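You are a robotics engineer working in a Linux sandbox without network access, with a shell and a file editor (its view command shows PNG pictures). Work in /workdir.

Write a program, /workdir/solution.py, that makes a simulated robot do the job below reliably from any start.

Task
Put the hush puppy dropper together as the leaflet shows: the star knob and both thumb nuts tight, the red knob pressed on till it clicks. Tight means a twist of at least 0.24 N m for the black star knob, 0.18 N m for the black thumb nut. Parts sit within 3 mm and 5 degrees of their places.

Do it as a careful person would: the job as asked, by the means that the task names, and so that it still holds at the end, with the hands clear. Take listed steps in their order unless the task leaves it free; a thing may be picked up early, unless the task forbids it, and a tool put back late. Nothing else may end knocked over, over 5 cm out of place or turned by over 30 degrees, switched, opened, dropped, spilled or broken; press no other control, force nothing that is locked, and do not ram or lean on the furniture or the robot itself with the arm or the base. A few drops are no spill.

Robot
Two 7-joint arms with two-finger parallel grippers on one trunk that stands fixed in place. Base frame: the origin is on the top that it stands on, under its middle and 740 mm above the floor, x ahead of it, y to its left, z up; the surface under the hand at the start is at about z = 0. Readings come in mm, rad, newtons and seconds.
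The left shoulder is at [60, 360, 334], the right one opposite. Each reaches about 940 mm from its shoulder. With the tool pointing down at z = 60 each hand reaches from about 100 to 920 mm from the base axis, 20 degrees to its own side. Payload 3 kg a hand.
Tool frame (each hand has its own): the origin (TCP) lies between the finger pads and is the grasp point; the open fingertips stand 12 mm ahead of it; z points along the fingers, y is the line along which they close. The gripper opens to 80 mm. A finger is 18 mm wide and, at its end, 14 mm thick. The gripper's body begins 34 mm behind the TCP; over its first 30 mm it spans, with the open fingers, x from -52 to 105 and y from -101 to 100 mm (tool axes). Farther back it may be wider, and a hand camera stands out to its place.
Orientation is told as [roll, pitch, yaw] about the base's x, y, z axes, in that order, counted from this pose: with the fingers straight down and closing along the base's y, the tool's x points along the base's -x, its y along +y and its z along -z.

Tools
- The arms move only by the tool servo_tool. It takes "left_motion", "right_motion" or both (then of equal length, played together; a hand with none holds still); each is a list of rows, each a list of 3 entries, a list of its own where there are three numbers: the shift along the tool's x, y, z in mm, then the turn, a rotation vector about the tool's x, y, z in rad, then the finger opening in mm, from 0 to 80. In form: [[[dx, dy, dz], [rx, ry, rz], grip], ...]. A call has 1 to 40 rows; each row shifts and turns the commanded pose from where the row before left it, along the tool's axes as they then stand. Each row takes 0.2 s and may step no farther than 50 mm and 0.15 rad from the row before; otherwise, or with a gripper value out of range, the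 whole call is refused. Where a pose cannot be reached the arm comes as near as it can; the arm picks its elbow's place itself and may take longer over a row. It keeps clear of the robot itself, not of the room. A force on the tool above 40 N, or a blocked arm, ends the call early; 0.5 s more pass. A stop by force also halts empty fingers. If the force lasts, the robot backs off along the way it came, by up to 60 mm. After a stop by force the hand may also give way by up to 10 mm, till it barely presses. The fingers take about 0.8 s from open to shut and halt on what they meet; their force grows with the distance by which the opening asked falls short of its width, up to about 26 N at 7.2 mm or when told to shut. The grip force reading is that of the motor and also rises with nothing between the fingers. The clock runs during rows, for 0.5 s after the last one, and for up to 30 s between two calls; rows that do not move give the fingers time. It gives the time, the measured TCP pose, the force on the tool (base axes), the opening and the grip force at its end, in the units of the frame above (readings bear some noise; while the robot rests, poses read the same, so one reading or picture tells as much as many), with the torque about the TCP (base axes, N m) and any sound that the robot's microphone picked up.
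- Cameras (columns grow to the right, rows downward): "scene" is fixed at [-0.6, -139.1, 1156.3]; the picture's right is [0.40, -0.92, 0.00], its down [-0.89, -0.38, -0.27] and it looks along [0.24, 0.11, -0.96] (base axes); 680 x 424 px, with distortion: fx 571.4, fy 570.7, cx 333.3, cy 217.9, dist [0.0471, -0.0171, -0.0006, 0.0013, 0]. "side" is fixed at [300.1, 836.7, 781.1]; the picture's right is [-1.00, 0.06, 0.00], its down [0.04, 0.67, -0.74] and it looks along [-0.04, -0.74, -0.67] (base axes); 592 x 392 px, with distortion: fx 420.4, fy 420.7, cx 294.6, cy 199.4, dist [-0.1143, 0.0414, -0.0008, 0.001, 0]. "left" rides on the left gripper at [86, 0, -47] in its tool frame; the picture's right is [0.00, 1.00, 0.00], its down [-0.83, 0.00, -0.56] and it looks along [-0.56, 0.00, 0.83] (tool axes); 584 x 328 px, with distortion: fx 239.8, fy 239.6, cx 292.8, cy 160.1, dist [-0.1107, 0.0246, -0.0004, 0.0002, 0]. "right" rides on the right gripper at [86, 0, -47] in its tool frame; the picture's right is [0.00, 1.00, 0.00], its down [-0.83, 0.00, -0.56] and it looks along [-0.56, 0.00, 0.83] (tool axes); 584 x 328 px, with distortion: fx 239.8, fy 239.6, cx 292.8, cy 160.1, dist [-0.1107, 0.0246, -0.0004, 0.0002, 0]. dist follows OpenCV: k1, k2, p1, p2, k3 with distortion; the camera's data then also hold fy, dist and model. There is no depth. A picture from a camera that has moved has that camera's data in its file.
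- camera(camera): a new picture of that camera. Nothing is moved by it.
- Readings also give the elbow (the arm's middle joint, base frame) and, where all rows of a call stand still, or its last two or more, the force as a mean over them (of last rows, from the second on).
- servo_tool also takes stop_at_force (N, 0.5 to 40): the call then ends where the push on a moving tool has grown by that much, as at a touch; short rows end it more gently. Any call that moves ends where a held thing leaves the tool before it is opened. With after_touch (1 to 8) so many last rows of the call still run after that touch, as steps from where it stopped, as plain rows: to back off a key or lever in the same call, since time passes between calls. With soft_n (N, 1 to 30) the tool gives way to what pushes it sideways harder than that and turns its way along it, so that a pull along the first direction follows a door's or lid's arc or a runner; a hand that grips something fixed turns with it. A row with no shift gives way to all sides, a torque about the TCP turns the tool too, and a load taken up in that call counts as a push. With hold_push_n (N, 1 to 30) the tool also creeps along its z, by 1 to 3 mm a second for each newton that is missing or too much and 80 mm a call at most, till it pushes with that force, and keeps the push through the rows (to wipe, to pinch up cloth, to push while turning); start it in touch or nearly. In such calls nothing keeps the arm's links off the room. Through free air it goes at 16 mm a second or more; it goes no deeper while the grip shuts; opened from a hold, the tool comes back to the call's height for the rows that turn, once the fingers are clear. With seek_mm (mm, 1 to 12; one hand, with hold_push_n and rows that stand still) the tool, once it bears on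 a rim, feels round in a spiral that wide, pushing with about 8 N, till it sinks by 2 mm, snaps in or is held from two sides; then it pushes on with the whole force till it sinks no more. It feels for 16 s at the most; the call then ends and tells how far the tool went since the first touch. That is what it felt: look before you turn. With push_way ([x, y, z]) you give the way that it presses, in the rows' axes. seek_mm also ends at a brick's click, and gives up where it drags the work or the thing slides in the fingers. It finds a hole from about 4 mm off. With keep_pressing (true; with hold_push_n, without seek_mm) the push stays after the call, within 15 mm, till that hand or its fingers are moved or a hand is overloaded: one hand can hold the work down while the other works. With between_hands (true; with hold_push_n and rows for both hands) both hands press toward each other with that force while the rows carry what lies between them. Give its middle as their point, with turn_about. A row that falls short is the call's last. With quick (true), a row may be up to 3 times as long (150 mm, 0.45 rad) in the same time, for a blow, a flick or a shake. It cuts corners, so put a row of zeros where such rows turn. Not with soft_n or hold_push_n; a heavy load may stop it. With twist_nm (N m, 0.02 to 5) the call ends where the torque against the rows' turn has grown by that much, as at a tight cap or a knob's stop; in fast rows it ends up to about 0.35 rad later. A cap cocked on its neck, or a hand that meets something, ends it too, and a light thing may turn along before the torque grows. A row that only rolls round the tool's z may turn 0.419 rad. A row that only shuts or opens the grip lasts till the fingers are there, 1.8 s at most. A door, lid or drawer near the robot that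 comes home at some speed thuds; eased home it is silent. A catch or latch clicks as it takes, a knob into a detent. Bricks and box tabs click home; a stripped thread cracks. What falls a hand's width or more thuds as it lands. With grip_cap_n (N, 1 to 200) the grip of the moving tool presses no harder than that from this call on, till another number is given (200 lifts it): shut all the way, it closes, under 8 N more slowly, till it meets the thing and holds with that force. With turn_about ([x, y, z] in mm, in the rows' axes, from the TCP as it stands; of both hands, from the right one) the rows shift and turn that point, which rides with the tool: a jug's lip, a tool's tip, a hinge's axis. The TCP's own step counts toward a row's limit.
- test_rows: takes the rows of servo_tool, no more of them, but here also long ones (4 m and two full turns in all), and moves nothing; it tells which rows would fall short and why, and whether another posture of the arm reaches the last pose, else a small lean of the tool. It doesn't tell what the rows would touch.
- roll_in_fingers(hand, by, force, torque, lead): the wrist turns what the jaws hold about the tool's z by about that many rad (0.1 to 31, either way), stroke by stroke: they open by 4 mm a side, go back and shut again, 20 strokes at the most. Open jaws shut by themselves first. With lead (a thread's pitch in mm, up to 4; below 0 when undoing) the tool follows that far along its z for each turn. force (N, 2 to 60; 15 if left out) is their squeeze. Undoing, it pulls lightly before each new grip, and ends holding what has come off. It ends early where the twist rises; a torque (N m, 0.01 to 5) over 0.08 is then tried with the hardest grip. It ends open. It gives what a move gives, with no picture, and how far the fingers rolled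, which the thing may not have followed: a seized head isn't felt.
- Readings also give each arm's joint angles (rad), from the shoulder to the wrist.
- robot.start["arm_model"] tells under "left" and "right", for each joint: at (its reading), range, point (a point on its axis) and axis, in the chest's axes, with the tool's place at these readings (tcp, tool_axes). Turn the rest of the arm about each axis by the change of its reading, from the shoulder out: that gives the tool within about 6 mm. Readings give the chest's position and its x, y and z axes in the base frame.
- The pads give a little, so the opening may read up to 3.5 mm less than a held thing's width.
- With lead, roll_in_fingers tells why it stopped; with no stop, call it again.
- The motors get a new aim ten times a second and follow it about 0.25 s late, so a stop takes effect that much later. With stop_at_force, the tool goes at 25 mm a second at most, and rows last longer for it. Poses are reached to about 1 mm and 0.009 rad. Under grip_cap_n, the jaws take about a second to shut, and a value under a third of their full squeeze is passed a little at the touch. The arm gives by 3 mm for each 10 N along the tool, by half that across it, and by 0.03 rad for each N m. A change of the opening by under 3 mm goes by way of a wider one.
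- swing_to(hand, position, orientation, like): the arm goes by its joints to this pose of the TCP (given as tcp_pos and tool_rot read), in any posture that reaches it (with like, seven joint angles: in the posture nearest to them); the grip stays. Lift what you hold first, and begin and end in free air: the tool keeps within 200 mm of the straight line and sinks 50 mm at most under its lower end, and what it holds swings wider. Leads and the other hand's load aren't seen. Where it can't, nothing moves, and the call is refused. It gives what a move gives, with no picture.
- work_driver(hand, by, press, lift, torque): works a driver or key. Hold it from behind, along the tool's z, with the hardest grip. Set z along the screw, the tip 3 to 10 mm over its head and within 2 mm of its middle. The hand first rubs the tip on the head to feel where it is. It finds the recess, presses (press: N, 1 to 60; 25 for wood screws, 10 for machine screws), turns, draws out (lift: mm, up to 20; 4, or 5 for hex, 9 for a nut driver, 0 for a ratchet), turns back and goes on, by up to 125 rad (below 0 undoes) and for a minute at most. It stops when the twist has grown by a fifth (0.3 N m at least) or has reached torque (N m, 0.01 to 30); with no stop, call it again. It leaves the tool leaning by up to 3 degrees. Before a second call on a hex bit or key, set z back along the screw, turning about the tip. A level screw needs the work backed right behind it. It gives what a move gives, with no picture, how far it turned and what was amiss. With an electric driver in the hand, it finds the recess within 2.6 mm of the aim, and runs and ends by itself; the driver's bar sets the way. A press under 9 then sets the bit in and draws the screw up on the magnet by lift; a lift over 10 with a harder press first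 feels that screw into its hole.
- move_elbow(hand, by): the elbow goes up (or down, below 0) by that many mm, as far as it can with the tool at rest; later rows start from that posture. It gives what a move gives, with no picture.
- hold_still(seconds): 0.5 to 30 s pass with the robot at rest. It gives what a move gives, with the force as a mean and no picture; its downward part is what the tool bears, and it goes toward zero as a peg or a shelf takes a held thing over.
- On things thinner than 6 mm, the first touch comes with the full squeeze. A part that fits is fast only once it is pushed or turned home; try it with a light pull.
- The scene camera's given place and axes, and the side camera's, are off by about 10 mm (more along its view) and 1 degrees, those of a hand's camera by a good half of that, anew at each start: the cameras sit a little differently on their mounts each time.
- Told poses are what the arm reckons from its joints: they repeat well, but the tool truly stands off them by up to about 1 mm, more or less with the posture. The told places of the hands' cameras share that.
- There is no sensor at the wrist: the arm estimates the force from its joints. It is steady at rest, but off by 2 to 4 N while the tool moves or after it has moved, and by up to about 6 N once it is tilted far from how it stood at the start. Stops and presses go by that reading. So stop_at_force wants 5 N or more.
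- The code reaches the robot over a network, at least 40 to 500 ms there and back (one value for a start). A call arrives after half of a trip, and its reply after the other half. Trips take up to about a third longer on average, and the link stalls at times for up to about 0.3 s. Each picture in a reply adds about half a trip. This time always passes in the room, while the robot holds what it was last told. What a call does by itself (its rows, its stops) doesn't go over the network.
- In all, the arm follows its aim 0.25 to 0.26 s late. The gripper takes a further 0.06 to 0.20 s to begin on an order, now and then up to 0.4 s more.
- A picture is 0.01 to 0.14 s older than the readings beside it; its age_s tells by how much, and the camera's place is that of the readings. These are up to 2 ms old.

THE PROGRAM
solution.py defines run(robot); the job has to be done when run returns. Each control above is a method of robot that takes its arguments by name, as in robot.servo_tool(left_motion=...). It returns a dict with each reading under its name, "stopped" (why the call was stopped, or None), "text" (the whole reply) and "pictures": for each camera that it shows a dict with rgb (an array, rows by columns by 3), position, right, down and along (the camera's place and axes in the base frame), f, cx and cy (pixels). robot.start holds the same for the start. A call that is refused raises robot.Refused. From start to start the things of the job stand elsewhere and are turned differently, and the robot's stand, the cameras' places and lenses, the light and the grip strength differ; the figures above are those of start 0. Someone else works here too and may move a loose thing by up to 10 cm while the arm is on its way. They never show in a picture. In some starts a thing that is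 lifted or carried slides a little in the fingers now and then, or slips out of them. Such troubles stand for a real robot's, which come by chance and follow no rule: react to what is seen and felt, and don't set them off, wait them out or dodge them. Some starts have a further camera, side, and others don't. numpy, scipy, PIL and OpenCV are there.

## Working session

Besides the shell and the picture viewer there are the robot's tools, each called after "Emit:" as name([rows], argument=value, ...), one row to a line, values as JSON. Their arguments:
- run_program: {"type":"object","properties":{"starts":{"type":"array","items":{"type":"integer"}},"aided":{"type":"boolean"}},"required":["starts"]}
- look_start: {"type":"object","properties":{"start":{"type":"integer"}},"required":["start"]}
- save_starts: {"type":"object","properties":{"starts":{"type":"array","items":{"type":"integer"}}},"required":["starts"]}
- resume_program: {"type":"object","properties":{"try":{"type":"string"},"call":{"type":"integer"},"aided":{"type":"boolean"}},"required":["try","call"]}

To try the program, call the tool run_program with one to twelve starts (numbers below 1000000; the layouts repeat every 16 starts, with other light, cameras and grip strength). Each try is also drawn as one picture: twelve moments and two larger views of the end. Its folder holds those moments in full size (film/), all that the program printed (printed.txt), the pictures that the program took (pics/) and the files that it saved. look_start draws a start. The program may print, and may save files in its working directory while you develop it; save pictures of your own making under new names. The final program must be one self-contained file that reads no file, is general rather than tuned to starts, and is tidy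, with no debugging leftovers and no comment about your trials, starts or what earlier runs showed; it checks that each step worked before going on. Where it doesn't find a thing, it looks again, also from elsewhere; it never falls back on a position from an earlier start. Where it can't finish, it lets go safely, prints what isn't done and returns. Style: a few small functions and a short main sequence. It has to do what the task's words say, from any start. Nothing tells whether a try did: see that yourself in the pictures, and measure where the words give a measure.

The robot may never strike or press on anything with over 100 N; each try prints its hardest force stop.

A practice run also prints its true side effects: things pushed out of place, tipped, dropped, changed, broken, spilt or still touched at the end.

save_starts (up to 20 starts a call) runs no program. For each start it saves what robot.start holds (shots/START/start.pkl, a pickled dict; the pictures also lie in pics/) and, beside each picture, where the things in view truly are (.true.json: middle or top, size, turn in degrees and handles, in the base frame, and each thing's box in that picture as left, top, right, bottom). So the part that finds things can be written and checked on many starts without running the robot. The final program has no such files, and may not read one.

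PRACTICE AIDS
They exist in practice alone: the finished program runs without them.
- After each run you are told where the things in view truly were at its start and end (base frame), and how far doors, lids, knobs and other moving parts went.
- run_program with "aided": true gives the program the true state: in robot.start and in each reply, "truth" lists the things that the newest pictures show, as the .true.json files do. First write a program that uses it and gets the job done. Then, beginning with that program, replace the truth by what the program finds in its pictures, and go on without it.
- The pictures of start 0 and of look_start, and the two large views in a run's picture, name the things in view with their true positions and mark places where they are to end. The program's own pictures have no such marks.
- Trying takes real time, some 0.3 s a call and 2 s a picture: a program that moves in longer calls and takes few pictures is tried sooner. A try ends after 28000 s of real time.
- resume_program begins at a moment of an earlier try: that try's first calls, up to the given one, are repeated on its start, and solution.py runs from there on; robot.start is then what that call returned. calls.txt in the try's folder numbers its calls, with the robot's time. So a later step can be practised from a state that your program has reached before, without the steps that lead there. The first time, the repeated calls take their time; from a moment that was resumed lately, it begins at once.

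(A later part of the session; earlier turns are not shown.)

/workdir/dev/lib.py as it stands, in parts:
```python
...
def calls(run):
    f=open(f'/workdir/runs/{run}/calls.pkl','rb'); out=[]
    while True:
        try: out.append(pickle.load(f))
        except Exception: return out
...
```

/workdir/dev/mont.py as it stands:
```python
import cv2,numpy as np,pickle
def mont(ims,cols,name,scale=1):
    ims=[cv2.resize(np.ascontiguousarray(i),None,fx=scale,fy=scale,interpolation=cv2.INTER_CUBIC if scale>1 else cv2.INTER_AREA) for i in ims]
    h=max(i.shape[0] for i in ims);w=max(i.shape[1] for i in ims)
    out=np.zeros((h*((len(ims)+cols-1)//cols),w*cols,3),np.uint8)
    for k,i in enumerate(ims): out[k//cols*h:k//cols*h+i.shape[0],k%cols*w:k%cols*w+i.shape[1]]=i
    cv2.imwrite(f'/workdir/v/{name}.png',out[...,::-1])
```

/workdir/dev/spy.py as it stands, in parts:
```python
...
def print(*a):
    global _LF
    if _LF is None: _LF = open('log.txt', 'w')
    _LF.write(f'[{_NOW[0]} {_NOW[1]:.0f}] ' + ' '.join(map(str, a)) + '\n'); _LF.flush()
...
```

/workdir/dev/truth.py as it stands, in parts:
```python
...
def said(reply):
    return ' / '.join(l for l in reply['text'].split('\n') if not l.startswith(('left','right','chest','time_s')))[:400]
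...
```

```bash
cd /workdir && cat src/30_views* src/40_find*
```

```text
class Part:
    """A thing of a known kind at a pose."""

    def __init__(self, kind, pose):
        self.kind, self.shape, self.pose = kind, SHAPES[kind], pose

    @property
    def centre(self):
        return apply(self.pose, self.shape.centre)

    @property
    def skin(self):
        return apply(self.pose, self.shape.skin)

    def moved(self, change):
        return Part(self.kind, change @ self.pose)

    def hides(self, points, eye):
        back = inverse(self.pose)
        return self.shape.hides(apply(back, points + 3 * unit(eye - points)), apply(back, eye))


def move(parts, change):
    for part in parts:
        part.pose = change @ part.pose


# ---------------------------------------------------------------- pictures

MOUNT = frame([[0, -0.8273, -0.5618], [1, 0, 0], [0, -0.5618, 0.8273]], [86, 0, -47])


def sample(image, pixels):
    """An image's values at (..., 2) pixel positions; zero outside of it."""
    count = pixels.size // 2
    where = np.zeros((count // 64 + 1, 64, 2), np.float32)
    where.reshape(-1, 2)[:count] = pixels.reshape(-1, 2)
    values = cv2.remap(image, where, None, cv2.INTER_LINEAR).reshape(where.size // 2, -1)
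    return values[:count].reshape(pixels.shape[:-1] + image.shape[2:])


class View:
    """A hand camera's picture, with the tool pose, finger opening and load with which it was taken."""

    def __init__(self, picture, tool, opening, mount, load=None):
        self.picture, self.tool, self.opening, self.load = picture, tool, opening, load
        self.rgb = np.asarray(picture["rgb"], np.uint8)
        self.pose = tool @ mount
        self.eye = self.pose[:3, 3]
        self.focal = np.array([picture["f"], picture.get("fy", picture["f"])])
        self.middle = np.array([picture["cx"], picture["cy"]])
        self.distortion = picture.get("dist", [0] * 5)

    def _distort(self, plane):
        k1, k2, p1, p2, k3 = self.distortion
        x, y = plane[..., 0], plane[..., 1]
        square = np.minimum(x * x + y * y, 4)
        scale = 1 + square * (k1 + square * (k2 + square * k3)) + 2 * (p1 * y + p2 * x)
        return np.stack([x * scale + p2 * square, y * scale + p1 * square], -1)

    def project(self, points):
        local = (points - self.eye) @ self.pose[:3, :3]
        plane = np.clip(local[..., :2] / np.maximum(local[..., 2:], 1e-3), -9, 9)
        return self._distort(plane) * self.focal + self.middle

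    def rays(self, pixels):
        """The pixels' directions in the camera's axes."""
        plane = wanted = (pixels - self.middle) / self.focal
        for _ in range(12):
            plane = plane + wanted - self._distort(plane)
        return np.column_stack([plane, np.ones(len(plane))])

    def cover(self, *clouds):
        """A mask of the convex outlines of point clouds."""
        mask = np.zeros(self.rgb.shape[:2], np.uint8)
        for cloud in clouds:
            cv2.fillConvexPoly(mask, cv2.convexHull(self.project(cloud).round().astype(np.int32)), 1)
        return mask

    @cached_property
    def clear(self):
        """1 where the picture is not taken up by the hand's own fingers or its load."""
        finger, sides = SHAPES["finger"].skin, () if self.opening is None else (1, -1)
        slices = [(finger[abs(finger[:, 2] - z) < 9] + self.opening / 2 * Y) * (1, side, 1)
                  for z in range(-35, 15, 8) for side in sides] + ([self.load.skin] if self.load else [])
        return np.pad(1 - self.cover(*[apply(self.tool, cloud) for cloud in slices])[3:-3, 3:-3], 3)

    @cached_property
    def slopes(self):
        """The colour gradients along columns and rows, relative to the local brightness."""
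        smooth = cv2.GaussianBlur(self.rgb.astype(np.float32), (0, 0), 0.7)
        level = cv2.GaussianBlur(smooth.mean(2), (0, 0), 4)[..., None] + 30
        return [cv2.Scharr(smooth, -1, *order, scale=1 / 32) / level for order in ((1, 0), (0, 1))]

    @cached_property
    def colours(self):
        """How far each pixel (0 to 255) has each colour, judged against the wood of the table."""
        r, g, b = np.log(cv2.GaussianBlur(self.rgb.astype(np.float32), (0, 0), 0.8) + 12).transpose(2, 0, 1)
        wooden = (abs(r - b - 0.45) < 0.2) & (r - g < 0.35) & (r > np.percentile(r, 30))
        warmth, level = np.median(np.append((r - b)[wooden], 0.4)), np.percentile(r, 70)
        red, teal, yellow = expit((r - g - 0.47) / 0.04), expit((g - r - 0.14) / 0.03), expit((g - b - 0.5) / 0.05)
        warm, dark = expit((r - b - 0.65 * warmth) / 0.025), expit((level - g - 0.62) / 0.1)
        plain = (1 - red) * (1 - teal)
        ground = plain * warm * expit((g - level + 1) / 0.1)
        shares = {"red": red, "teal": teal, "yellow": plain * yellow, "ground": ground,
                  "steel": (plain - ground) * expit((r - b + 0.15) / 0.025),
                  "white": plain * (1 - warm) * (1 - dark), "black": plain * dark * (1 - yellow)}
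        return {name: (255 * share).astype(np.uint8) for name, share in shares.items()}

    @cached_property
    def edge_maps(self):
        """Nearness (0 to 255) to an edge, for eight directions, stacked one above the other."""
        maps, (du, dv) = [], self.slopes
        for nu, nv in circle(1, angles(16)[:8]).astype(np.float32):
            strength = np.maximum(norm(du * nu + dv * nv, axis=-1) - norm(du * nv - dv * nu, axis=-1), 0)
            distinct = (255 * strength ** 2 / (strength ** 2 + 0.07 ** 2)).astype(np.uint8)
            maps.append(cv2.GaussianBlur(cv2.dilate(distinct, np.ones((3, 3))), (0, 0), 1.2) * self.clear)
        return np.vstack(maps)

    def sees(self, points):
        return sample(self.clear, self.project(points)) > 0

    def contrast(self, pixels, normals):
        """The strength of edges that run across the normals at these pixels."""
        du, dv = (sample(slope, pixels) for slope in self.slopes)
        nu, nv = normals[..., :1], normals[..., 1:]
        return np.maximum(norm(du * nu + dv * nv, axis=-1) - norm(du * nv - dv * nu, axis=-1), 0)

    def outline(self, part, others=(), most=500):
        """A part's visible edges: points, pixels, normals in the picture and weights."""
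        middle, extent, first, second, beside = part.shape.edges
        eye = apply(inverse(part.pose), self.eye)
        facing = [((eye - middle) * face).sum(1) > 0 for face in (first, second)]
        rim = facing[0] != facing[1]
        keep = np.flatnonzero(rim | facing[0] & ((first * second).sum(1) < 0.8))
        keep = keep[::len(keep) // most + 1]
        keep = keep[~part.shape.hides(beside[keep], eye)]
        for other in others:
            if other is not part:
                keep = keep[~other.hides(apply(part.pose, middle[keep]), self.eye)]
        keep = keep[self.sees(apply(part.pose, middle[keep]))]
        points = apply(part.pose, middle[keep])
        pixels = self.project(points)
        along = 10 * (self.project(apply(part.pose, middle[keep] + extent[keep] / 10)) - pixels)
        weights = np.minimum(norm(along, axis=1), 4) * np.where(rim[keep], 1, 0.5)
        return points, pixels, unit(along)[:, ::-1] * (1, -1), weights

    def nearest_edges(self, pixels, normals, reach):
        """How far along the normals the picture's edges lie, and how distinct they are (0 to 1)."""
        offsets = np.arange(-reach - 0.5, reach + 0.6, 0.5)
        profile = self.contrast(pixels[:, None] + offsets[:, None] * normals[:, None], normals[:, None])
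        before, here, after = profile[:, :-2], profile[:, 1:-1], profile[:, 2:]
        places = offsets[1:-1] + 0.25 * (after - before) / np.maximum(2 * here - before - after, 1e-6)
        distinct = here ** 2 / (here ** 2 + 0.05 ** 2) * (here >= before) * (here > after)
        best = np.arange(len(pixels)), (distinct * here ** 0.3 / (1 + (2 * places / reach) ** 2)).argmax(1)
        return np.clip(places[best], -reach, reach), distinct[best]


# ---------------------------------------------------------------- measuring

def edge_equations(parts, views, others, pivot, reach):
    """For each visible edge piece: its pixel motion per shift and turn, its miss, distinctness and weight."""
    rows = [np.zeros((0, 9))]
    for view, part in product(views, parts):
        points, pixels, normals, weights = view.outline(part, [*parts, *others])
        if len(points):
            motion = ((view.project(points[:, None] + 0.1 * np.eye(3)) - pixels[:, None]) * normals[:, None]).sum(2) * 10
            rows.append(np.column_stack([motion, np.cross(points - pivot, motion),
                                         *view.nearest_edges(pixels, normals, reach), weights]))
    rows = np.concatenate(rows)
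    return rows[:, :6], *rows[:, 6:].T


def fit(parts, views, slack, others=(), reaches=(6, 4, 3, 2, 2), pivot=None):
    """The rigid motion that lays the parts' edges on those in the pictures.

    slack gives the expected size of the shifts along, and the turns about, the base axes.
    """
    pivot, total, change = parts[-1].centre if pivot is None else pivot, np.zeros(6), np.eye(4)
    stiffness = np.diag(20 / np.square(slack))
    for reach in reaches:
        motion, miss, distinct, weight = edge_equations(
            [part.moved(change) for part in parts], views, others, pivot + total[:3], reach)
        step = np.zeros(6)
        for scale in (0.6, 0.4, 0.3, 0.25, 0.25):
            trusted = motion.T * distinct * weight / (1 + ((miss - motion @ step) / (scale * reach)) ** 2)
            step = np.linalg.solve(trusted @ motion + stiffness, trusted @ miss - stiffness @ total)
        change = shift(step[:3]) @ turn(step[3:], pivot + total[:3]) @ change
        total += step
    return change


def support(parts, views, others=()):
    """The share of the parts' visible edges that the pictures confirm."""
    _, miss, distinct, weight = edge_equations(parts, views, others, 0, 2)
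    return (weight * distinct / (1 + (miss / 1.2) ** 4)).sum() / (weight.sum() + 10)


def matched_rays(views):
    """Features that two views share: the views' indices and the rays in both."""
    sift, found = cv2.SIFT_create(contrastThreshold=0.015, enable_precise_upscale=True), []
    for view in views:
        spots, traits = sift.detectAndCompute(view.rgb, cv2.erode(view.clear, np.ones((25, 25))))
        found.append((view.rays(np.reshape([spot.pt for spot in spots], (-1, 2))), traits))
    matches = [(i, j, found[i][0][best.queryIdx], found[j][0][best.trainIdx])
               for i, j in combinations(range(len(views)), 2) if min(len(found[i][0]), len(found[j][0])) > 1
               for best, runner_up in cv2.BFMatcher().knnMatch(found[i][1], found[j][1], k=2)
               if best.distance < 0.8 * runner_up.distance]
    return [np.array(column) for column in zip(*matches)]


def landmarks(views):
    """Points on patterned surfaces, where matched rays meet in clusters."""
    first, second, *rays = matched_rays(views)
    poses = np.array([view.pose for view in views])
    a, b = (unit(np.einsum("nij,nj->ni", poses[index, :3, :3], ray)) for index, ray in zip((first, second), rays))
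    base, normal = poses[second, :3, 3] - poses[first, :3, 3], np.cross(a, b)
    points = poses[first, :3, 3] + a * ((np.cross(base, b) * normal).sum(1) / ((normal ** 2).sum(1) + 1e-9))[:, None]
    points = points[(abs((base * unit(normal)).sum(1)) < 2) & (norm(normal, axis=1) > 0.15)]
    return points[cKDTree(points).query(points, 4)[0][:, -1] < 15]


def calibrate(views):
    """The camera's pose on the hand for which matched rays meet and the open pads are in their places."""
    first, second, first_rays, second_rays = matched_rays(views)
    tools = np.array([view.tool for view in views])

    def misses(mount, keep=slice(None)):
        one, two = tools[first[keep]] @ mount, tools[second[keep]] @ mount
        a = np.einsum("nij,nj->ni", one[:, :3, :3], first_rays[keep])
        b = np.einsum("nij,nj->ni", two[:, :3, :3], second_rays[keep])
        planes = np.cross(one[:, :3, 3] - two[:, :3, 3], [a, b])
        return views[0].focal[0] * (planes[0] * b).sum(1) / np.sqrt((planes ** 2).sum((0, 2)) + 1)

    def improved(mount, gate, may_shift):
        def changed(change):
            return shift(may_shift * change[:3]) @ turn(change[3:] / 1000) @ mount

        keep = abs(misses(mount)) < gate
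        return changed(least_squares(lambda change: misses(changed(change), keep), np.zeros(6),
                                     loss="cauchy", f_scale=gate / 4).x)

    mount = MOUNT
    for gate in (15, 4, 1.5):
        mount = improved(mount, gate, True)
    in_hand = [View(view.picture, np.eye(4), None, mount) for view in views]
    offset = fit([Part("pads", np.eye(4))], in_hand, (9, 9, 9, 1e-4, 1e-4, 1e-4), reaches=(12, 8, 5, 3, 2))
    print("pads", offset[:3, 3], len(first))  # dev
    return improved(improved(inverse(offset) @ mount, 4, False), 1.5, False)


# ---------------------------------------------------------------- finding

CELL = 5
TABLE = np.stack(np.meshgrid(np.arange(20, 700, CELL), np.arange(-640, 760, CELL), 0.0, indexing="ij"), -1)[:, :, 0]
FREE = (15, 15, 15, 0.5, 0.5, 0.5)
LEVEL = (15, 15, 15, 1e-4, 1e-4, 0.5)


def attitudes(leans, headings, spins=1):
    """Orientations: spun about the own axis, leant over by these degrees, and headed all round."""
    return [turn(Z * heading) @ turn(X * np.radians(degrees)) @ turn(Z * spin / 2)
            for degrees, heading, spin in product(leans, angles(headings), angles(spins))]


TUMBLED = attitudes([0, 180], 1) + attitudes([30, 150], 8) + attitudes([60, 90, 120], 14)

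# A kind's colour, the height and size of its patch from above, the likeness of a sure match, its ways of resting.
Look = namedtuple("Look", "colour height size sure rests")
LOOKS = {
    "stand": Look("teal", 15, 45, 0.55, attitudes([0], 60)),
    "bridge": Look("teal", 18, 12, 0.7, attitudes([0], 72)[:36] + attitudes([90], 72)[:36]),
    "arm": Look("white", 20, 18, 0.6, attitudes([0, 168], 60)),
    "hopper": Look("steel", 70, 28, 0.5, attitudes([0], 48)[:24] + attitudes([62], 36) + attitudes([180], 48)[:24]),
    "ring": Look("red", 14, 15, 0.62, attitudes([0], 1) + attitudes([30], 8)),
    "plunger": Look("red", 26, 9, 0.5, attitudes([0], 1) + attitudes([75, 93], 48)),
    "red knob": Look("red", 24, 10, 0.72, TUMBLED),
    "cup": Look("white", 22, 18, 0.72, TUMBLED),
    "nozzle": Look("white", 34, 14, 0.6, TUMBLED),
    "thumb nut": Look("black", 13, 8, 0.76, TUMBLED),
    "star knob": Look("black", 22, 11, 0.66, TUMBLED),
    "spring": Look("steel", 20, 6, 0.68, attitudes([0], 1) + attitudes([60], 14) + attitudes([90], 24)[:12]),
}


def top_view(views, colour, height, hidden_by=()):
    """The mean share of a colour over the table at this height."""
    total, count = np.zeros((2,) + TABLE.shape[:2])
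    for view in views:
        pixels, shown = view.project(TABLE + height * Z), view.clear * (1 - view.cover(*hidden_by))
        total += sample(view.colours[colour] * shown, pixels) / 255
        count += sample(shown, pixels)
    return total / (count + 0.3)


def likely_spots(kind, views, known, count=8):
    """Places where a patch of the kind's colour and size lies amid bare table."""
    colour, height, size = LOOKS[kind][:3]
    share, bare = top_view(views, colour, height), top_view(views, "ground", 4) > 0.6
    xx, xy, yy = (ndimage.gaussian_filter(share, size / CELL, order, mode="nearest") for order in ((2, 0), 1, (0, 2)))
    patches = -(xx + yy + np.hypot(xx - yy, 2 * xy)) * (size / CELL) ** 2
    patches *= ndimage.gaussian_filter(1.0 * bare, (20 + size) / CELL, mode="constant")
    peaks = (patches == ndimage.maximum_filter(patches, 5)) & (patches > 0.001)
    spots = TABLE[peaks][np.argsort(-patches[peaks])] + height * Z
    for part in known:
        spots = spots[cKDTree(part.skin[:, :2]).query(spots[:, :2])[0] > 6]
    return spots[:count]


def rough_match(part, views):
    """The part shifted to where its edges and colour match the pictures best, with a score."""
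    probes, best = [], np.zeros(3)
    for view in views:
        _, pixels, normals, weights = view.outline(part, most=100)
        if len(pixels):
            pick = np.searchsorted(weights.cumsum(), np.linspace(0.01, 0.99, 50) * weights.sum())
            layer = np.round(np.arctan2(normals[pick, 1], normals[pick, 0]) * 8 / np.pi) % 8
            probes.append((view, pixels[pick] + np.outer(layer, (0, len(view.rgb))),
                           view.project(apply(part.pose, part.shape.skin[:25]))))
    for span, heights in ((np.linspace(-0.9, 0.9, 9 + 2 * int(part.shape.radius / 14)) * part.shape.radius, [8]),
                          (np.linspace(-5, 5, 5), [-8, 0, 8])):
        shifts = best + np.stack(np.meshgrid(span, span, heights), -1).reshape(-1, 3)
        scores = np.zeros(len(shifts))
        for view, edges, inside in probes:
            slide = view.project(part.centre + shifts) - view.project(part.centre)
            scores += sample(view.edge_maps, edges[:, None] + slide).mean(0)
            scores += sample(view.colours[LOOKS[part.kind].colour], inside[:, None] + slide).mean(0) / 2
        best = shifts[scores.argmax()]
    return scores.max(), part.moved(shift(best))


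def isolation(part, views):
    """The share of bare table in a band round the part's outline."""
    shares = [np.zeros(1)]
    for view in views:
        inner, outer = (cv2.dilate(view.cover(part.skin), np.ones((size, size))) for size in (7, 17))
        shares.append(view.colours["ground"][(outer - inner) * view.clear > 0] / 255)
    return np.concatenate(shares).mean()


def likeness(part, views, others=()):
    """How well the pictures show this part at this pose, by edges and colour (0 to 1)."""
    points, shares = part.skin[:150], [np.zeros(10)]
    if part.kind == "plunger":
        points = apply(part.pose, part.shape.skin[abs(part.shape.skin[:, 2] - 26) < 7])
    for view in views:
        shown = view.sees(points)
        for other in others:
            if other is not part:
                shown &= ~other.hides(points, view.eye)
        shares.append(sample(view.colours[LOOKS[part.kind].colour], view.project(points))[shown] / 255)
    edges = support([part], views, others)
    if part.kind == "spring":
        # It mirrors the wood, so its outline is faint on the bare table; lying alone there counts for it instead.
        edges += np.interp(isolation(part, views), (0.65, 0.85), (0, 0.2))
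    return edges * min(0.3 + 1.4 * np.concatenate(shares).mean(), 1)


def settle(part, views, others=(), reaches=(6, 4, 3, 2, 2)):
    """The part fitted to the pictures; exactly upright or flat unless they clearly show a lean."""
    part = part.moved(fit([part], views, FREE, others, reaches))
    if part.kind in REVERSIBLE and lean(part.pose) > np.pi / 2:
        part = Part(part.kind, part.pose @ turn(np.pi * X, part.shape.centre))
    skew = (lean(part.pose) + np.pi / 4) % (np.pi / 2) - np.pi / 4
    if abs(skew) > 0.3:
        return part
    level = part.moved(turn(unit(np.cross(part.pose[:3, 2], Z)) * skew, part.centre))
    level = level.moved(fit([level], views, LEVEL, others, (3, 2)))
    return level if support([level], views, others) > support([part], views, others) - 0.06 else part


def overlap(part, others):
    return any(other.shape.contains(apply(inverse(other.pose), part.skin)).mean() > 0.15
               or part.shape.contains(apply(inverse(part.pose), other.skin)).mean() > 0.15 for other in others)


def match(kind, spot, rests, views, known):
    """Poses near a spot that a part of this kind could have, each with its likeness."""
    views = sorted((view for view in views if view.sees(spot[None])[0]), key=lambda view: norm(view.eye - spot))[:6]
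    others = [part for part in known if norm(part.centre - spot) < part.shape.radius + SHAPES[kind].radius + 20]
    guesses = []
    for part in [Part(kind, rest) for rest in rests if len(views) > 1]:
        patch = apply(part.pose, 26 * Z) if kind == "plunger" else part.centre
        guesses.append(rough_match(part.moved(shift([*(spot - patch)[:2], -part.skin[:, 2].min()])), views[:4]))
    fits = [settle(part, views, others) for _, part in sorted(guesses, key=lambda guess: -guess[0])[:1 + len(rests) // 25]]
    return [(likeness(part, views, others) + 0.03 * (lean(part.pose) < 0.01), part) for part in fits
            if -5 < part.skin[:, 2].min() < 25 and not overlap(part, others)]


def find(kind, views, known):
    """What may be a part of this kind, besides the known ones: likeness and part, the best first."""
    spots, matches = likely_spots(kind, views, known), []
    for upright, spot in product((True, False), spots):
        matches += match(kind, spot, [rest for rest in LOOKS[kind].rests if (lean(rest) < 0.01) == upright], views, known)
        if any(score > LOOKS[kind].sure for score, _ in matches):
            break
    return sorted(matches, key=lambda found: -found[0])
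```

```bash
cd /workdir && cat dev/lib.py dev/t53.py dev/t48.py dev/x_opt.py; cat dev/truth.py | head -80
```

```text
import glob,pickle,sys,json,time,os
sys.path.insert(0,'/workdir/dev')
for _f in sorted(glob.glob('/workdir/src/*.py')): exec(compile(open(_f).read(),_f,'exec'))
from mont import mont
np.set_printoptions(precision=2,suppress=True,linewidth=200)
exec(open('/workdir/dev/truth.py').read())
def toolpose(st,h): return frame(Rotation.from_euler('xyz',st[h+'_tool_rot']).as_matrix(),st[h+'_tcp_pos'])@DOWN
def campose(p): return frame(Rotation.from_matrix(np.column_stack([p['right'],p['down'],p['along']])).as_matrix(),p['position'])
def calls(run):
    f=open(f'/workdir/runs/{run}/calls.pkl','rb'); out=[]
    while True:
        try: out.append(pickle.load(f))
        except Exception: return out
def rawviews(run,cam=False,most=999):
    C=calls(run); fs=[f for f in sorted(glob.glob(f'/workdir/runs/{run}/pics/*.png'),key=lambda f:int(f.split('/')[-1].split('_')[0])) if '/000_' not in f]
    fs=fs[-sum(n=='camera' for n,k,r in C):]
    V=[]
    for i,(n,k,r) in enumerate(C):
        if isinstance(r,dict) and 'left_tcp_pos' in r: st=r
        if n=='camera' and len(V)<most:
            h=k['camera']; p=dict(r['pictures'][h]); f=fs.pop(0); assert h in f; p['rgb']=cv2.imread(f)[...,::-1].copy()
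            v=View(p,campose(p)@inverse(MOUNT) if cam else toolpose(st,h),st[h+'_gripper_width'],MOUNT); v.side=h; v.call=i; V.append(v)
    return V
def loadviews(run,cam=False,n=14):
    V=rawviews(run,cam); fn=f'/workdir/runs/{run}/mount{int(cam)}.pkl'
    if os.path.exists(fn): M=pickle.load(open(fn,'rb'))
    else:
        M={h:calibrate([v for v in V[:15] if v.side==h][:n]) for h in {v.side for v in V}}
        pickle.dump(M,open(fn,'wb'))
    out=[]
    for v in V:
        w=View(v.picture,v.tool,v.opening,M[v.side]); w.side=v.side; w.call=v.call; out.append(w)
    return out
def overlay(v,parts,others=(),size=300,margin=1.15,crop=None):
    px=v.project(np.concatenate([p.skin for p in (crop or parts)])); c=(px.min(0)+px.max(0))/2; r=min(max(np.ptp(px,axis=0).max()/2*margin,12),300); s=size/2/r
    M=np.array([[s,0,size/2-s*c[0]],[0,s,size/2-s*c[1]]])
    im=cv2.warpAffine((255*(v.rgb/255.)**.75).astype(np.uint8),M,(size,size),flags=cv2.INTER_CUBIC)
    for p in parts:
        for q in v.outline(p,[*parts,*others])[1]: cv2.circle(im,tuple(np.round((q*s+M[:,2])*8).astype(int).tolist()),6,(0,255,0),-1,cv2.LINE_AA,3)
    return im
def shottruth(start):
    T={}
    for f in glob.glob(f'/workdir/shots/*/pics/*.true.json'):
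        if int(f.split('/')[3])%16==start%16:
            for t in json.load(open(f))['things']:
                if 'centre' in t and not any(n==t['name'] and norm(np.subtract(c,t['centre']))<12 for n,c in T): T[t['name'],tuple(t['centre'])]=t
    return list(T.values())
def desc(P):
    return f"{P[:3,3].round(1)} lean {np.degrees(lean(P)):.1f} yaw {np.degrees(np.arctan2(P[1,0],P[0,0])):.1f}"
def keeps(run):
    f=open(f'/workdir/runs/{run}/keep.pkl','rb'); out=[]
    while True:
        try: out.append(pickle.load(f))
        except Exception: return out
def runviews(run,lo=0,hi=1e9):
    """views of a harness run between two call numbers, with the run's own mounts"""
    C=calls(run); M={k[2]:k[3] for k in keeps(run) if k[1]=='mount'}
    fs=[f for f in sorted(glob.glob(f'/workdir/runs/{run}/pics/*.png'),key=lambda f:int(f.split('/')[-1].split('_')[0])) if '/000_' not in f]
    fs=fs[-sum(n=='camera' for n,k,r in C):]; V=[]
    for i,(n,k,r) in enumerate(C):
        if 'left_tcp_pos' in r: st=r
        if n=='camera':
            f=fs.pop(0); h=k['camera']
            if lo<=i<=hi:
                p=dict(r['pictures'][h]); p['rgb']=cv2.imread(f)[...,::-1].copy(); v=View(p,toolpose(st,h),st[h+'_gripper_width'],M[h]); v.side=h; v.call=i; v.truth=truthparts(r.get('truth',[])); V.append(v)
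    return V
__name__='x'; exec(open('/workdir/dev/t48.py').read())
run,lo,hi=sys.argv[1],int(sys.argv[2]),int(sys.argv[3]); w=fromck(run,0); C=calls(run)
for i in range(lo,hi+1):
    n,k,r=C[i]
    if 'right_tcp_pos' not in r or n in('hold_still','test_rows'): continue
    h=k.get('hand') or ('left' if 'left_motion' in k else 'right'); a=w.arms[h=='right']; q=np.array([r[h+'_joint angles']]); P,pts,ax=a.chain(q)
    goal=''
    if n=='servo_tool':
        G=toolpose(next(C[j][2] for j in range(i-1,0,-1) if 'left_tcp_pos' in C[j][2]),h)
        for d,rv,g in k[h+'_motion']: G=G@shift(d)@turn(rv)
        goal=f"{len(k[h+'_motion'])} rows -> {G[:3,3].round()} reach {w.planner.reaching(a,G[None])}"
    print(i,n[:5],h,np.round(r[h+'_tcp_pos']),np.round(r[h+'_tool_rot'],2),'elbow',pts[0,3].round(),'wrist',pts[0,5].round(),'edge',a.elbow_edge(q).round(),'q',q[0].round(1),goal)
NOMAIN=1
exec(open('/workdir/dev/plan.py').read())
def fromck(run,i):
    ck=pickle.load(open(f'/workdir/runs/{run}/ck{i}.pkl','rb')); r=R(); r.start={**calls(run)[0][2],**ck['readings']}; w=Workshop(r)
    for k,v in ck['room'].items(): setattr(w.room,k,[Part(*p) for p in v] if isinstance(v,list) else v)
    for a,m in zip(w.arms,ck['mounts']): a.mount=m
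    w.step=STEPS[i]; return w
def spare(w,arm,tools):
    joints=arm.postures(tools)[0]; spheres,robot=arm.spheres(joints),w.planner.rest_of_robot(arm)
    s=(cdist(spheres.reshape(-1,3),robot[:,:3])-robot[:,3]).min(1).reshape(len(joints),-1)-SPHERE_RADII
    return s.min(1),s.argmin(1)
if __name__=='__main__':
    w=fromck('021_start27',9); print([(p.kind,p.centre.round()) for p in w.room.loose+w.room.fixtures])
    part=next(p for p in w.room.loose if p.kind=='thumb nut'); hold=usual_hold('thumb nut'); G,c=hold.grasps
    for arm in w.arms:
        tools=part.pose@spins(part.kind)@G[:,None]; E=w.planner.effort(arm,hold,tools,part); S=w.planner.seating(arm,hold,G,w.seat(STEPS[9],5),part)[0]
        for g in range(len(G)):
            ok=np.flatnonzero(E[g]<BLOCKED)
            if len(ok) and abs(norm(G[g,:3,3]-9*Z)-11)<.1:
                s,i=spare(w,arm,tools[g,ok]); print(arm.side,'tilt %.0f'%np.degrees(np.arctan2(G[g,2,0],-G[g,2,2])),'seat %.1f'%S[g],*['%d:%.1f/%.0f'%(o,E[g,o],x) for o,x in zip(ok,s)])
LIMIT = 2800

_NAMES={'dropper stand':'stand','white drip cup':'cup','hopper arm':'arm','white nozzle':'nozzle','red sealing ring':'ring','batter hopper':'hopper','valve plunger':'plunger','valve spring':'spring','teal bridge':'bridge','black star knob':'star knob','black thumb nut':'thumb nut','red lift knob':'red knob'}
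_MID={'stand':(0,35,58.5),'arm':(0,49.5,22),'cup':(0,0,13),'nozzle':(0,0,28),'ring':(0,0,2.5),'hopper':(0,0,51.5),'plunger':(0,0,64),'spring':(0,0,16.2),'bridge':(0,0,5),'star knob':(0,0,14),'thumb nut':(0,0,7),'red knob':(0,0,18.6)}
def truthparts(things):
    out=[]
    for t in things:
        if t['name'] in _NAMES:
            k=_NAMES[t['name']]; p=Part(k,shift(t['centre'])@turn(Z*np.radians(t.get('yaw',0)))@shift(-np.array(_MID[k]))); p.tilt=t.get('tilt',0); p.mid=np.array(t['centre'],float); out.append(p)
    return out
_TRUTH=[None]
def versus(part):
    s=f"at {part.pose[:3,3].round(1)} lean {np.degrees(lean(part.pose)):.1f}"
    P=[p for p in truthparts(_TRUTH[0] or []) if p.kind==part.kind]
    if P:
        m=apply(part.pose,_MID[part.kind]); p=min(P,key=lambda p:norm(p.mid-m)); s+=f" | err {(m-p.mid).round(1)} tilt {p.tilt:.0f}"
    return s
def said(reply):
    return ' / '.join(l for l in reply['text'].split('\n') if not l.startswith(('left','right','chest','time_s')))[:400]
def keep(*a):
    if '_NOW' in globals():
        with open('keep.pkl','ab') as f: _pk.dump((_NOW[0],*a),f)
def probe(tag,arm,part):
    P=[t for t in _TRUTH[0] or [] if _NAMES.get(t['name'])==part.kind]
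    t=min(P,key=lambda t:norm(t['centre']-part.centre)) if P else {}
    H=[(t['yaw'],t['tilt']) for t in _TRUTH[0] or [] if t['name'] in('batter hopper',)]
    print('P',tag,arm.pose[:3,3],'q7 %.2f'%arm.reading('joint angles')[6],'yaw %.0f'%np.degrees(arm.reading('tool_rot')[2]),'w',arm.width,arm.reading('ft_force'),arm.reading('wrist_torque')[2],'|',*[t.get(k) for k in('centre','yaw','tilt')],*H)
def staircase(arm,part,grasp):
    about=inverse(grasp)[:3,3]
    for T in globals().get('STAIRS',(0.45,)):
        arm.grip(arm.hold.opening); arm.roll(arm.reading('joint angles')[6]-0.5,0,about); arm.grip(0); probe('pre',arm,part)
        stop=arm.roll(1.0,0,about,0.05,twist_nm=T); probe(f'T {T} {bool(stop)}',arm,part)
```

```bash
cd /workdir && export OMP_NUM_THREADS=1 OPENBLAS_NUM_THREADS=1; python3 dev/t53.py 023_start40 831 850 | cut -c1-200; cat > dev/t60.py <<'E'
exec(open('/workdir/dev/lib.py').read())
C=calls('023_start40')
print(said(C[843][2])); print(said(C[844][2])); print(C[0][2]['arm_model']['left']['range'])
C=calls('023_start35')
for i in range(592,598): print(i,C[i][0],{k:(v if 'motion' not in k else len(v)) for k,v in C[i][1].items()},C[i][2].get('right_tcp_pos'),C[i][2].get('right_tool_rot'),C[i][2].get('right_ft_force'),C[i][2].get('right_gripper_width'),said(C[i][2])[:200])
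E
python3 dev/t60.py; dev/L 023_start35 4 5 | grep -v cruise | head -20
```

```text
831 servo left [234. 157. 302.] [-0.    0.36 -0.75] elbow [-22. 447. 638.] wrist [231. 168. 527.] edge [341.] q [ 0.8 -0.6  0.   2.7  0.   1.4  0.1] 1 rows -> [234. 157. 302.] reach [0.11]
833 servo left [373. 521. 302.] [0.   0.09 0.56] elbow [-56. 410. 635.] wrist [304. 512. 517.] edge [291.] q [ 0.1 -0.6 -0.5  2.6 -0.3  1.2  0.3] 12 rows -> [373. 520. 302.] reach [0.08]
834 swing left [373. 520. 302.] [-0.01  0.09  0.47] elbow [ -2. 290. 647.] wrist [315. 482. 516.] edge [173.] q [-0.7 -0.5  0.2  2.7  0.1  1.1 -0.1] 
835 servo left [290. 661. 390.] [-0.   0.   0.9] elbow [ -2. 283. 645.] wrist [236. 591. 597.] edge [181.] q [-0.9 -0.6 -0.   2.5 -0.   1.2 -0. ] 12 rows -> [290. 660. 390.] reach [0.02]
836 servo right [ 339. -385.  390.] [ 0.  0. -0.] elbow [-140. -343.  592.] wrist [ 252. -378.  597.] edge [-467.] q [-0.1 -0.9 -0.   2.7 -0.   1.4 -0.1] 1 rows -> [ 339. -385.  390.] reach [0.11]
838 servo right [347.  41. 272.] [-0.    0.01  1.04] elbow [  79. -306.  655.] wrist [293. -27. 479.] edge [-406.] q [ 0.4 -0.1  0.6  2.3  0.1  0.9 -0.1] 12 rows -> [347.  40. 272.] reach [0.01]
839 swing right [347.  41. 272.] [ 0.    0.   -2.15] elbow [  93. -317.  656.] wrist [296. -32. 479.] edge [-417.] q [ 1.  -0.1 -0.1  2.3 -0.   0.9 -3.2] 
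840 servo right [212. 176. 272.] [ 0.  -0.  -1.8] elbow [  94. -253.  641.] wrist [189.  92. 480.] edge [-335.] q [ 1.2  0.1  0.1  2.1 -0.   0.9 -3.2] 12 rows -> [212. 176. 272.] reach [1.15]
841 servo right [212. 176. 264.] [-0.   0.  -1.8] elbow [  95. -252.  640.] wrist [189.  90. 471.] edge [-333.] q [ 1.2  0.1  0.1  2.1 -0.   0.9 -3.2] 1 rows -> [212. 176. 264.] reach [1.15]
842 servo right [212. 176. 225.] [ 0.   0.  -1.8] elbow [  97. -234.  633.] wrist [188.  90. 431.] edge [-316.] q [ 1.3  0.2  0.   2.2 -0.   0.8 -3.2] 16 rows -> [212. 176. 224.] reach [0.9]
843 servo right [212. 176. 225.] [ 0.01  0.   -1.8 ] elbow [  97. -234.  633.] wrist [188.  90. 431.] edge [-316.] q [ 1.3  0.2  0.   2.2 -0.   0.8 -3.2] 2 rows -> [212. 176. 225.] reach [0.87]
844 servo right [212. 176. 225.] [ 0.01  0.   -1.94] elbow [  97. -234.  633.] wrist [187.  91. 431.] edge [-315.] q [ 1.3  0.2  0.   2.2 -0.   0.8 -3. ] 11 rows -> [212. 176. 224.] reach [1.46]
845 servo right [212. 176. 224.] [ 0.01  0.   -1.94] elbow [  97. -234.  633.] wrist [187.  91. 431.] edge [-315.] q [ 1.3  0.2  0.   2.2 -0.   0.8 -3. ] 2 rows -> [212. 176. 225.] reach [1.18]
846 servo right [212. 176. 224.] [ 0.01  0.   -1.68] elbow [  98. -234.  633.] wrist [188.  90. 431.] edge [-316.] q [ 1.2  0.2  0.1  2.2 -0.   0.8 -3.3] 1 rows -> [212. 176. 225.] reach [0.98]
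847 servo right [212. 176. 224.] [-0.    0.   -1.68] elbow [  99. -234.  633.] wrist [189.  91. 431.] edge [-315.] q [ 1.2  0.2  0.1  2.2 -0.   0.8 -3.3] 1 rows -> [212. 176. 224.] reach [1.]
848 servo right [212. 176. 224.] [-0.    0.   -1.68] elbow [  99. -234.  633.] wrist [189.  91. 431.] edge [-315.] q [ 1.2  0.2  0.1  2.2 -0.   0.8 -3.3] 2 rows -> [212. 176. 224.] reach [0.97]
849 servo right [212. 176. 224.] [ 0.    0.   -1.93] elbow [  98. -234.  633.] wrist [188.  91. 431.] edge [-315.] q [ 1.2  0.2  0.   2.2 -0.   0.8 -3.1] 11 rows -> [212. 176. 224.] reach [1.72]
850 servo right [212. 176. 224.] [ 0.    0.   -1.92] elbow [  98. -234.  633.] wrist [188.  91. 431.] edge [-315.] q [ 1.2  0.2  0.   2.2 -0.   0.8 -3.1] 2 rows -> [212. 176. 224.] reach [1.13]


[[-2.86234, 2.86234], [-1.72788, 1.72788], [-2.86234, 2.86234], [0.10472, 3.03687], [-2.86234, 2.86234], [-0.57596, 3.12414], [-3.64774, 2.07694]]
592 test_rows {'right_motion': 1} None None None None every row is in reach
593 servo_tool {'right_motion': 4} [351.1, -13.9, 64.8] [0.003, -0.002, 0.538] [0.0, 1.1, -1.0] 20.8 
594 servo_tool {'right_motion': 11, 'stop_at_force': 6} [351.3, -13.9, 36.8] [-0.006, -0.002, 0.538] [-0.4, -0.7, 0.5] 20.8 
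595 servo_tool {'right_motion': 3, 'stop_at_force': 6} [350.5, -14.2, 32.2] [-0.007, 0.005, 0.527] [0.1, -0.4, -0.4] 20.8 stopped in row 3 (right hand): the force on the tool changed by as much as was asked; the commanded pose now lies on the row's line, as far along as the tool got
596 servo_tool {'right_motion': 2, 'grip_cap_n': 200} [350.7, -14.7, 32.5] [-0.002, 0.005, 0.527] [0.4, 1.6, -2.6] 14.0 stops so far: 1, the hardest at 40 N / stopped in row 1 (right hand): the force on the tool passed its limit at 40 N (the readings are from after the stop); the commanded pose is now the measured one
597 servo_tool {'right_motion': 2, 'grip_cap_n': 200} [350.7, -14.7, 32.4] [-0.002, 0.005, 0.527] [-1.1, 1.1, -1.0] 21.2 stops so far: 1, the hardest at 40 N
[570 795] ===== 4 ring
[570 795] choose ring right total 0.3 direct fitter right 0.1 tilt 0 world 0 [19. 0. 14.]
[591 818] seen ring 0.75 [-0.32 -0.69 -0.5] at [360.2 -30.1 15.9] lean 0.0 | err [0.2 -0.1 -0.6] tilt 0
[591 818] hop [34.85 -59.86 -7.86] 0.8872447673143208
[596 826] STOP servo_tool stopped in row 1 (right hand): the force on the tool passed its limit at 40 N (the readings are from after the stop); the co
[596 826] gripped 14.0 0.1 [0.4 1.6 -2.6]
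[596 826] Setback with the ring: the fingers missed the ring
[598 829] choose ring right total 0.4 direct fitter right 0.1 tilt 0 world 0 [19. 0. 14.]
[615 842] seen ring 0.74 [1.02 1.18 0.24] at [361.2 -28.9 16.1] lean 0.0 | err [0.2 0.1 -0.4] tilt 0
[615 842] hop [23.77 -51.1 -8.1] 0.7080431868884224
[620 850] gripped 8.4 23.1 [-0.6 -1.9 -0.8]
[623 856] choose ring right total 0.4 direct fitter right 0.1 tilt 0 world 1 [19. 0. 14.]
[644 878] seen ring 0.80 [-0.03 0.2 0.53] at [384.2 -80.6 8.2] lean 0.0 | err [0.2 0.4 -0.3] tilt 0
[649 885] gripped 8.8 22.8 [-1.8 -0.1 -2.4]
[652 888] load [-0.09 0.08 -0.27] [-0.1 -0.01 0.05] 0.71 -> 0.73 at [384.1 -80.5 58.] lean 0.1 | err [0.1 -0.5 0.5] tilt 0
[668 904] load [-0.03 0.02 -0.06] [-0.03 -0.04 0.01] 0.83 -> 0.83 at [345.8 202.3 166.4] lean 0.1 | err [-0.2 -0.7 -0.1] tilt 0
[668 904] adjust stand 5 [-0.05 -0.09 -0.] 0.63 at [345.4 199.9 -0.] lean 0.0 | err [-0.6 -0.7 -0.5] tilt 0
[668 904] adjust stand 5 [0.01 0.01 -0.02] 0.63 at [345.4 199.9 -0.] lean 0.0 | err [-0.6 -0.6 -0.5] tilt 0
[668 904] adjust nozzle 1 [-0.01 0.01 -0.] 0.58 at [345.6 203. 70.1] lean 0.0 | err [-0.4 -0. 0.1] tilt 0
[671 908] felt [-0.08 -0.31 12.6] [-3. -1.6 1.7]
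```

```bash
cd /workdir && export OMP_NUM_THREADS=1 OPENBLAS_NUM_THREADS=1; grep -e mount -e pads runs/023_start*/log.txt | sed 's/runs\/023_//; s/\/log.txt//' | cut -c1-100 | head -40; dev/L 023_start34 0 11 | grep -e "seated" -e felt -e ===== -e "choose" | cut -c1-140 | head -70
```

```text
start34:[57 82] pads [0.42 0.63 1.6 ] 1344
start34:[57 82] mount left [ 82.    -3.93 -46.28]
start34:[107 154] pads [-0.11  0.92 -0.85] 2090
start34:[107 154] mount right [ 82.03   2.59 -48.02]
start34:[684 1042] STOP servo_tool stopped in row 10 (left hand): the torque grew by the amount aske
start34:[689 1049] STOP servo_tool stopped in row 2 (left hand): the torque grew by the amount asked
start34:[1217 1726] STOP servo_tool stopped in row 3 (right hand): the torque grew by the amount ask
start34:[1232 1753] STOP servo_tool stopped in row 9 (right hand): the torque grew by the amount ask
start34:[1237 1760] STOP servo_tool stopped in row 3 (right hand): the torque grew by the amount ask
start34:[1341 1914] STOP servo_tool stopped in row 7 (right hand): the torque grew by the amount ask
start34:[1381 1986] STOP servo_tool stopped in row 5 (right hand): the torque grew by the amount ask
start34:[1386 1994] STOP servo_tool stopped in row 8 (right hand): the torque grew by the amount ask
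start35:[57 81] pads [-0.32  0.71  0.81] 1594
start35:[57 81] mount left [ 90.9    6.04 -59.97]
start35:[107 153] pads [-0.09  0.87 -0.51] 1923
start35:[107 153] mount right [ 89.31  -1.62 -48.8 ]
start35:[489 699] STOP servo_tool stopped in row 3 (left hand): the torque grew by the amount asked;
start35:[494 704] STOP servo_tool stopped in row 3 (left hand): the torque grew by the amount asked;
start35:[1053 1427] STOP servo_tool stopped in row 4 (right hand): the torque grew by the amount ask
start35:[1058 1436] STOP servo_tool stopped in row 15 (right hand): the torque grew by the amount as
start35:[1196 1642] STOP servo_tool stopped in row 3 (right hand): the torque grew by the amount ask
start35:[1201 1650] STOP servo_tool stopped in row 12 (right hand): the torque grew by the amount as
start36:[57 81] pads [-0.23  0.34 -0.53] 1155
start36:[57 81] mount left [ 87.51   2.04 -46.64]
start36:[107 153] pads [-0.39  0.78  0.41] 1942
start36:[107 153] mount right [ 94.34  -2.55 -51.47]
start36:[503 727] STOP servo_tool stopped in row 2 (left hand): the torque grew by the amount asked;
start36:[508 733] STOP servo_tool stopped in row 5 (left hand): the torque grew by the amount asked;
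start37:[57 86] pads [-0.61  0.32 -0.01] 1193
start37:[57 86] mount left [ 86.97  -4.02 -42.94]
start37:[107 160] pads [-0.48  0.64  0.42] 2283
start37:[107 160] mount right [ 80.26   1.35 -49.2 ]
start37:[373 569] STOP servo_tool stopped in row 10 (right hand): the torque grew by the amount aske
start37:[378 578] STOP servo_tool stopped in row 5 (right hand): the torque grew by the amount asked
start37:[924 1326] STOP servo_tool stopped in row 3 (left hand): the torque grew by the amount asked
start37:[929 1332] STOP servo_tool stopped in row 3 (left hand): the torque grew by the amount asked
start37:[1058 1527] STOP servo_tool stopped in row 3 (left hand): the torque grew by the amount aske
start37:[1063 1533] STOP servo_tool stopped in row 3 (left hand): the torque grew by the amount aske
start38:[57 88] pads [-1.07  1.84  0.16] 1166
start38:[57 88] mount left [ 85.54  -1.5  -42.38]
[107 154] ===== 0 cup
[107 154] choose cup left total 7.7 direct fitter right 2.9 tilt 45 world 45 [0. -4. 22.]
[133 211] choose cup left total 7.1 direct fitter right 2.9 tilt 45 world 45 [0. -4. 22.]
[174 256] felt [0.47 0.06 1.99] [-2. -0.8 1.5]
[174 256] felt [0.47 0.06 1.99] [-2. -0.8 1.5]
[187 267] seated cup [0.14 0.07 1.09] 0.87 at [318.8 197.1 16.7] lean 0.0 | err [-0.2 -0.9 0.7] tilt 0
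[187 267] ===== 1 arm
[187 267] choose arm right total 0.7 direct fitter right 0.1 tilt 0 world 0 [0. 44. 14.]
[211 318] choose arm right total 6.1 direct fitter right 0.1 tilt 0 world 0 [-39. 0. 14.]
[260 380] felt [0.55 0.51 -0.03] [1.5 0.4 -0.7]
[260 380] felt [0.55 0.51 -0.03] [1.5 0.4 -0.7]
[273 391] seated arm [0.23 0.47 0.46] 0.59 at [318. 198.5 88.4] lean 0.0 | err [-0.6 0.5 0.4] tilt 0
[273 391] ===== 2 star knob
[273 391] choose star knob left total 1.3 direct fitter right 0.0 tilt 0 world 0 [1. 0. 20.]
[408 596] choose star knob left total 1.3 direct fitter right 0.0 tilt 15 world 15 [1. 0. 20.]
[546 817] choose star knob left total 7.5 direct fitter right 0.0 tilt 75 world 3 [0. 0. 20.]
[572 874] choose star knob left total 7.7 direct fitter right 0.0 tilt 75 world 14 [1. -5. 21.]
[617 926] felt [-0.41 0.14 8.33] [1. -4.2 1.9]
[617 926] felt [-0.41 0.14 8.33] [1. -4.2 1.9]
[630 937] seated star knob [-0.55 -0.61 7.91] 0.75 at [423.2 193.8 111.9] lean 0.0 | err [-0.8 -0.2 0.9] tilt 0
[702 1061] seated star knob [-0.01 -0.11 0.3] 0.73 at [424. 195. 104.2] lean 0.0 | err [-0. 0. 0.2] tilt 0
[702 1061] ===== 3 nozzle
[702 1061] choose nozzle left total 2.1 direct fitter right 0.3 tilt 15 world 15 [0. -2. 48.]
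[751 1122] felt [-0.54 0.01 -0.1] [-1.3 -0.3 -0.3]
[751 1122] felt [-0.54 0.01 -0.1] [-1.3 -0.3 -0.3]
[764 1132] seated nozzle [-0.45 0.42 0.34] 0.66 at [318.7 198.8 70.9] lean 0.0 | err [-0.3 -0.2 0.9] tilt 0
[764 1132] ===== 4 ring
[764 1132] choose ring right total 0.3 direct fitter right 0.1 tilt 0 world 0 [19. 0. 14.]
[798 1179] choose ring right total 0.4 direct fitter right 0.1 tilt 0 world 1 [19. 0. 14.]
[846 1234] felt [0.04 0.96 12.18] [1.9 3.3 1.7]
[846 1234] felt [0.04 0.96 12.18] [1.9 3.3 1.7]
[859 1244] seated ring [-0.9 -0.02 -0.99] 0.79 at [316.7 198.7 111.6] lean 0.0 | err [-1.3 0.7 -0.9] tilt 0
[859 1244] ===== 5 hopper
[859 1244] choose hopper left total 1.7 direct fitter right 0.0 tilt 15 world 15 [17. 47. 68.]
[912 1324] felt [-0.07 0.24 9.37] [-0.3 -1.4 -2.5]
[913 1327] felt [1.03 0.84 -0.83] [-1.1 0.4 -2.9]
[926 1338] seated hopper [-0.53 0.12 -0.74] 0.62 at [319.1 198.9 116.6] lean 0.0 | err [0.1 -0.1 0.1] tilt 0
[926 1338] ===== 6 plunger
[926 1338] choose plunger right total 0.9 direct fitter right 0.1 tilt 0 world 0 [0. 0. 104.]
[979 1416] felt [-0.18 0.48 -0.14] [0.1 2.1 -1.4]
[979 1416] felt [-0.18 0.48 -0.14] [0.1 2.1 -1.4]
[992 1428] seated plunger [-0.33 -0.54 0.23] 0.34 at [317.7 199.1 104.9] lean 0.0 | err [-0.3 0.1 0.9] tilt 0
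[992 1428] ===== 7 spring
[992 1428] choose spring right total 1.6 direct fitter right 1.3 tilt 0 world 0 [0. 0. 32.]
[1040 1496] felt [-0.28 -0.12 4.77] [0.4 0.8 -1.3]
[1040 1496] felt [-0.28 -0.12 4.77] [0.4 0.8 -1.3]
[1053 1507] seated spring [-0.41 -0.18 0.09] 0.51 at [318. 198.6 165.] lean 0.0 | err [-1. -0.4 1.2] tilt 0
[1053 1507] ===== 8 bridge
[1053 1507] choose bridge right total 1.3 direct fitter right 0.9 tilt 0 world 0 [0. 0. 13.]
[1101 1562] felt [0.04 0.14 0.31] [2. 0.4 2.2]
[1101 1562] felt [0.04 0.14 0.31] [2. 0.4 2.2]
[1114 1573] seated bridge [0.17 -0.04 0.37] 0.63 at [318.6 199.7 197.] lean 0.0 | err [-0.4 0.7 -0.] tilt 0
[1114 1573] ===== 9 thumb nut
[1114 1573] choose thumb nut right total 1.2 direct fitter right 0.1 tilt 0 world 0 [0. 0. 14.]
[1160 1634] felt [0.57 0.21 6.27] [1.2 -1.1 0.8]
[1160 1634] felt [0.57 0.21 6.27] [1.2 -1.1 0.8]
[1173 1645] seated thumb nut [0.83 0.48 5.94] 0.77 at [314.6 130.2 212.7] lean 0.0 | err [-0.4 0.2 -0.3] tilt 0
[1250 1770] seated thumb nut [0.93 0.7 -0.44] 0.66 at [314. 131.3 206.5] lean 0.0 | err [-1. 0.3 -0.5] tilt 0
[1250 1770] ===== 10 thumb nut
[1250 1770] choose thumb nut left total 1.6 direct fitter right 0.2 tilt 15 world 15 [0. 2. 16.]
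[1304 1849] felt [-0.18 -0.04 5.99] [1.3 -0.1 0.3]
[1304 1849] felt [-0.18 -0.04 5.99] [1.3 -0.1 0.3]
[1317 1859] seated thumb nut [-0.35 -0.67 5.68] 0.74 at [322. 269.5 212.5] lean 0.0 | err [-0. -0.5 -0.5] tilt 0
[1399 2005] seated thumb nut [0.32 -0.53 0.15] 0.59 at [322.5 270.2 207.] lean 0.0 | err [-1.5 0.2 -0.] tilt 0
[1399 2005] ===== 11 red knob
```

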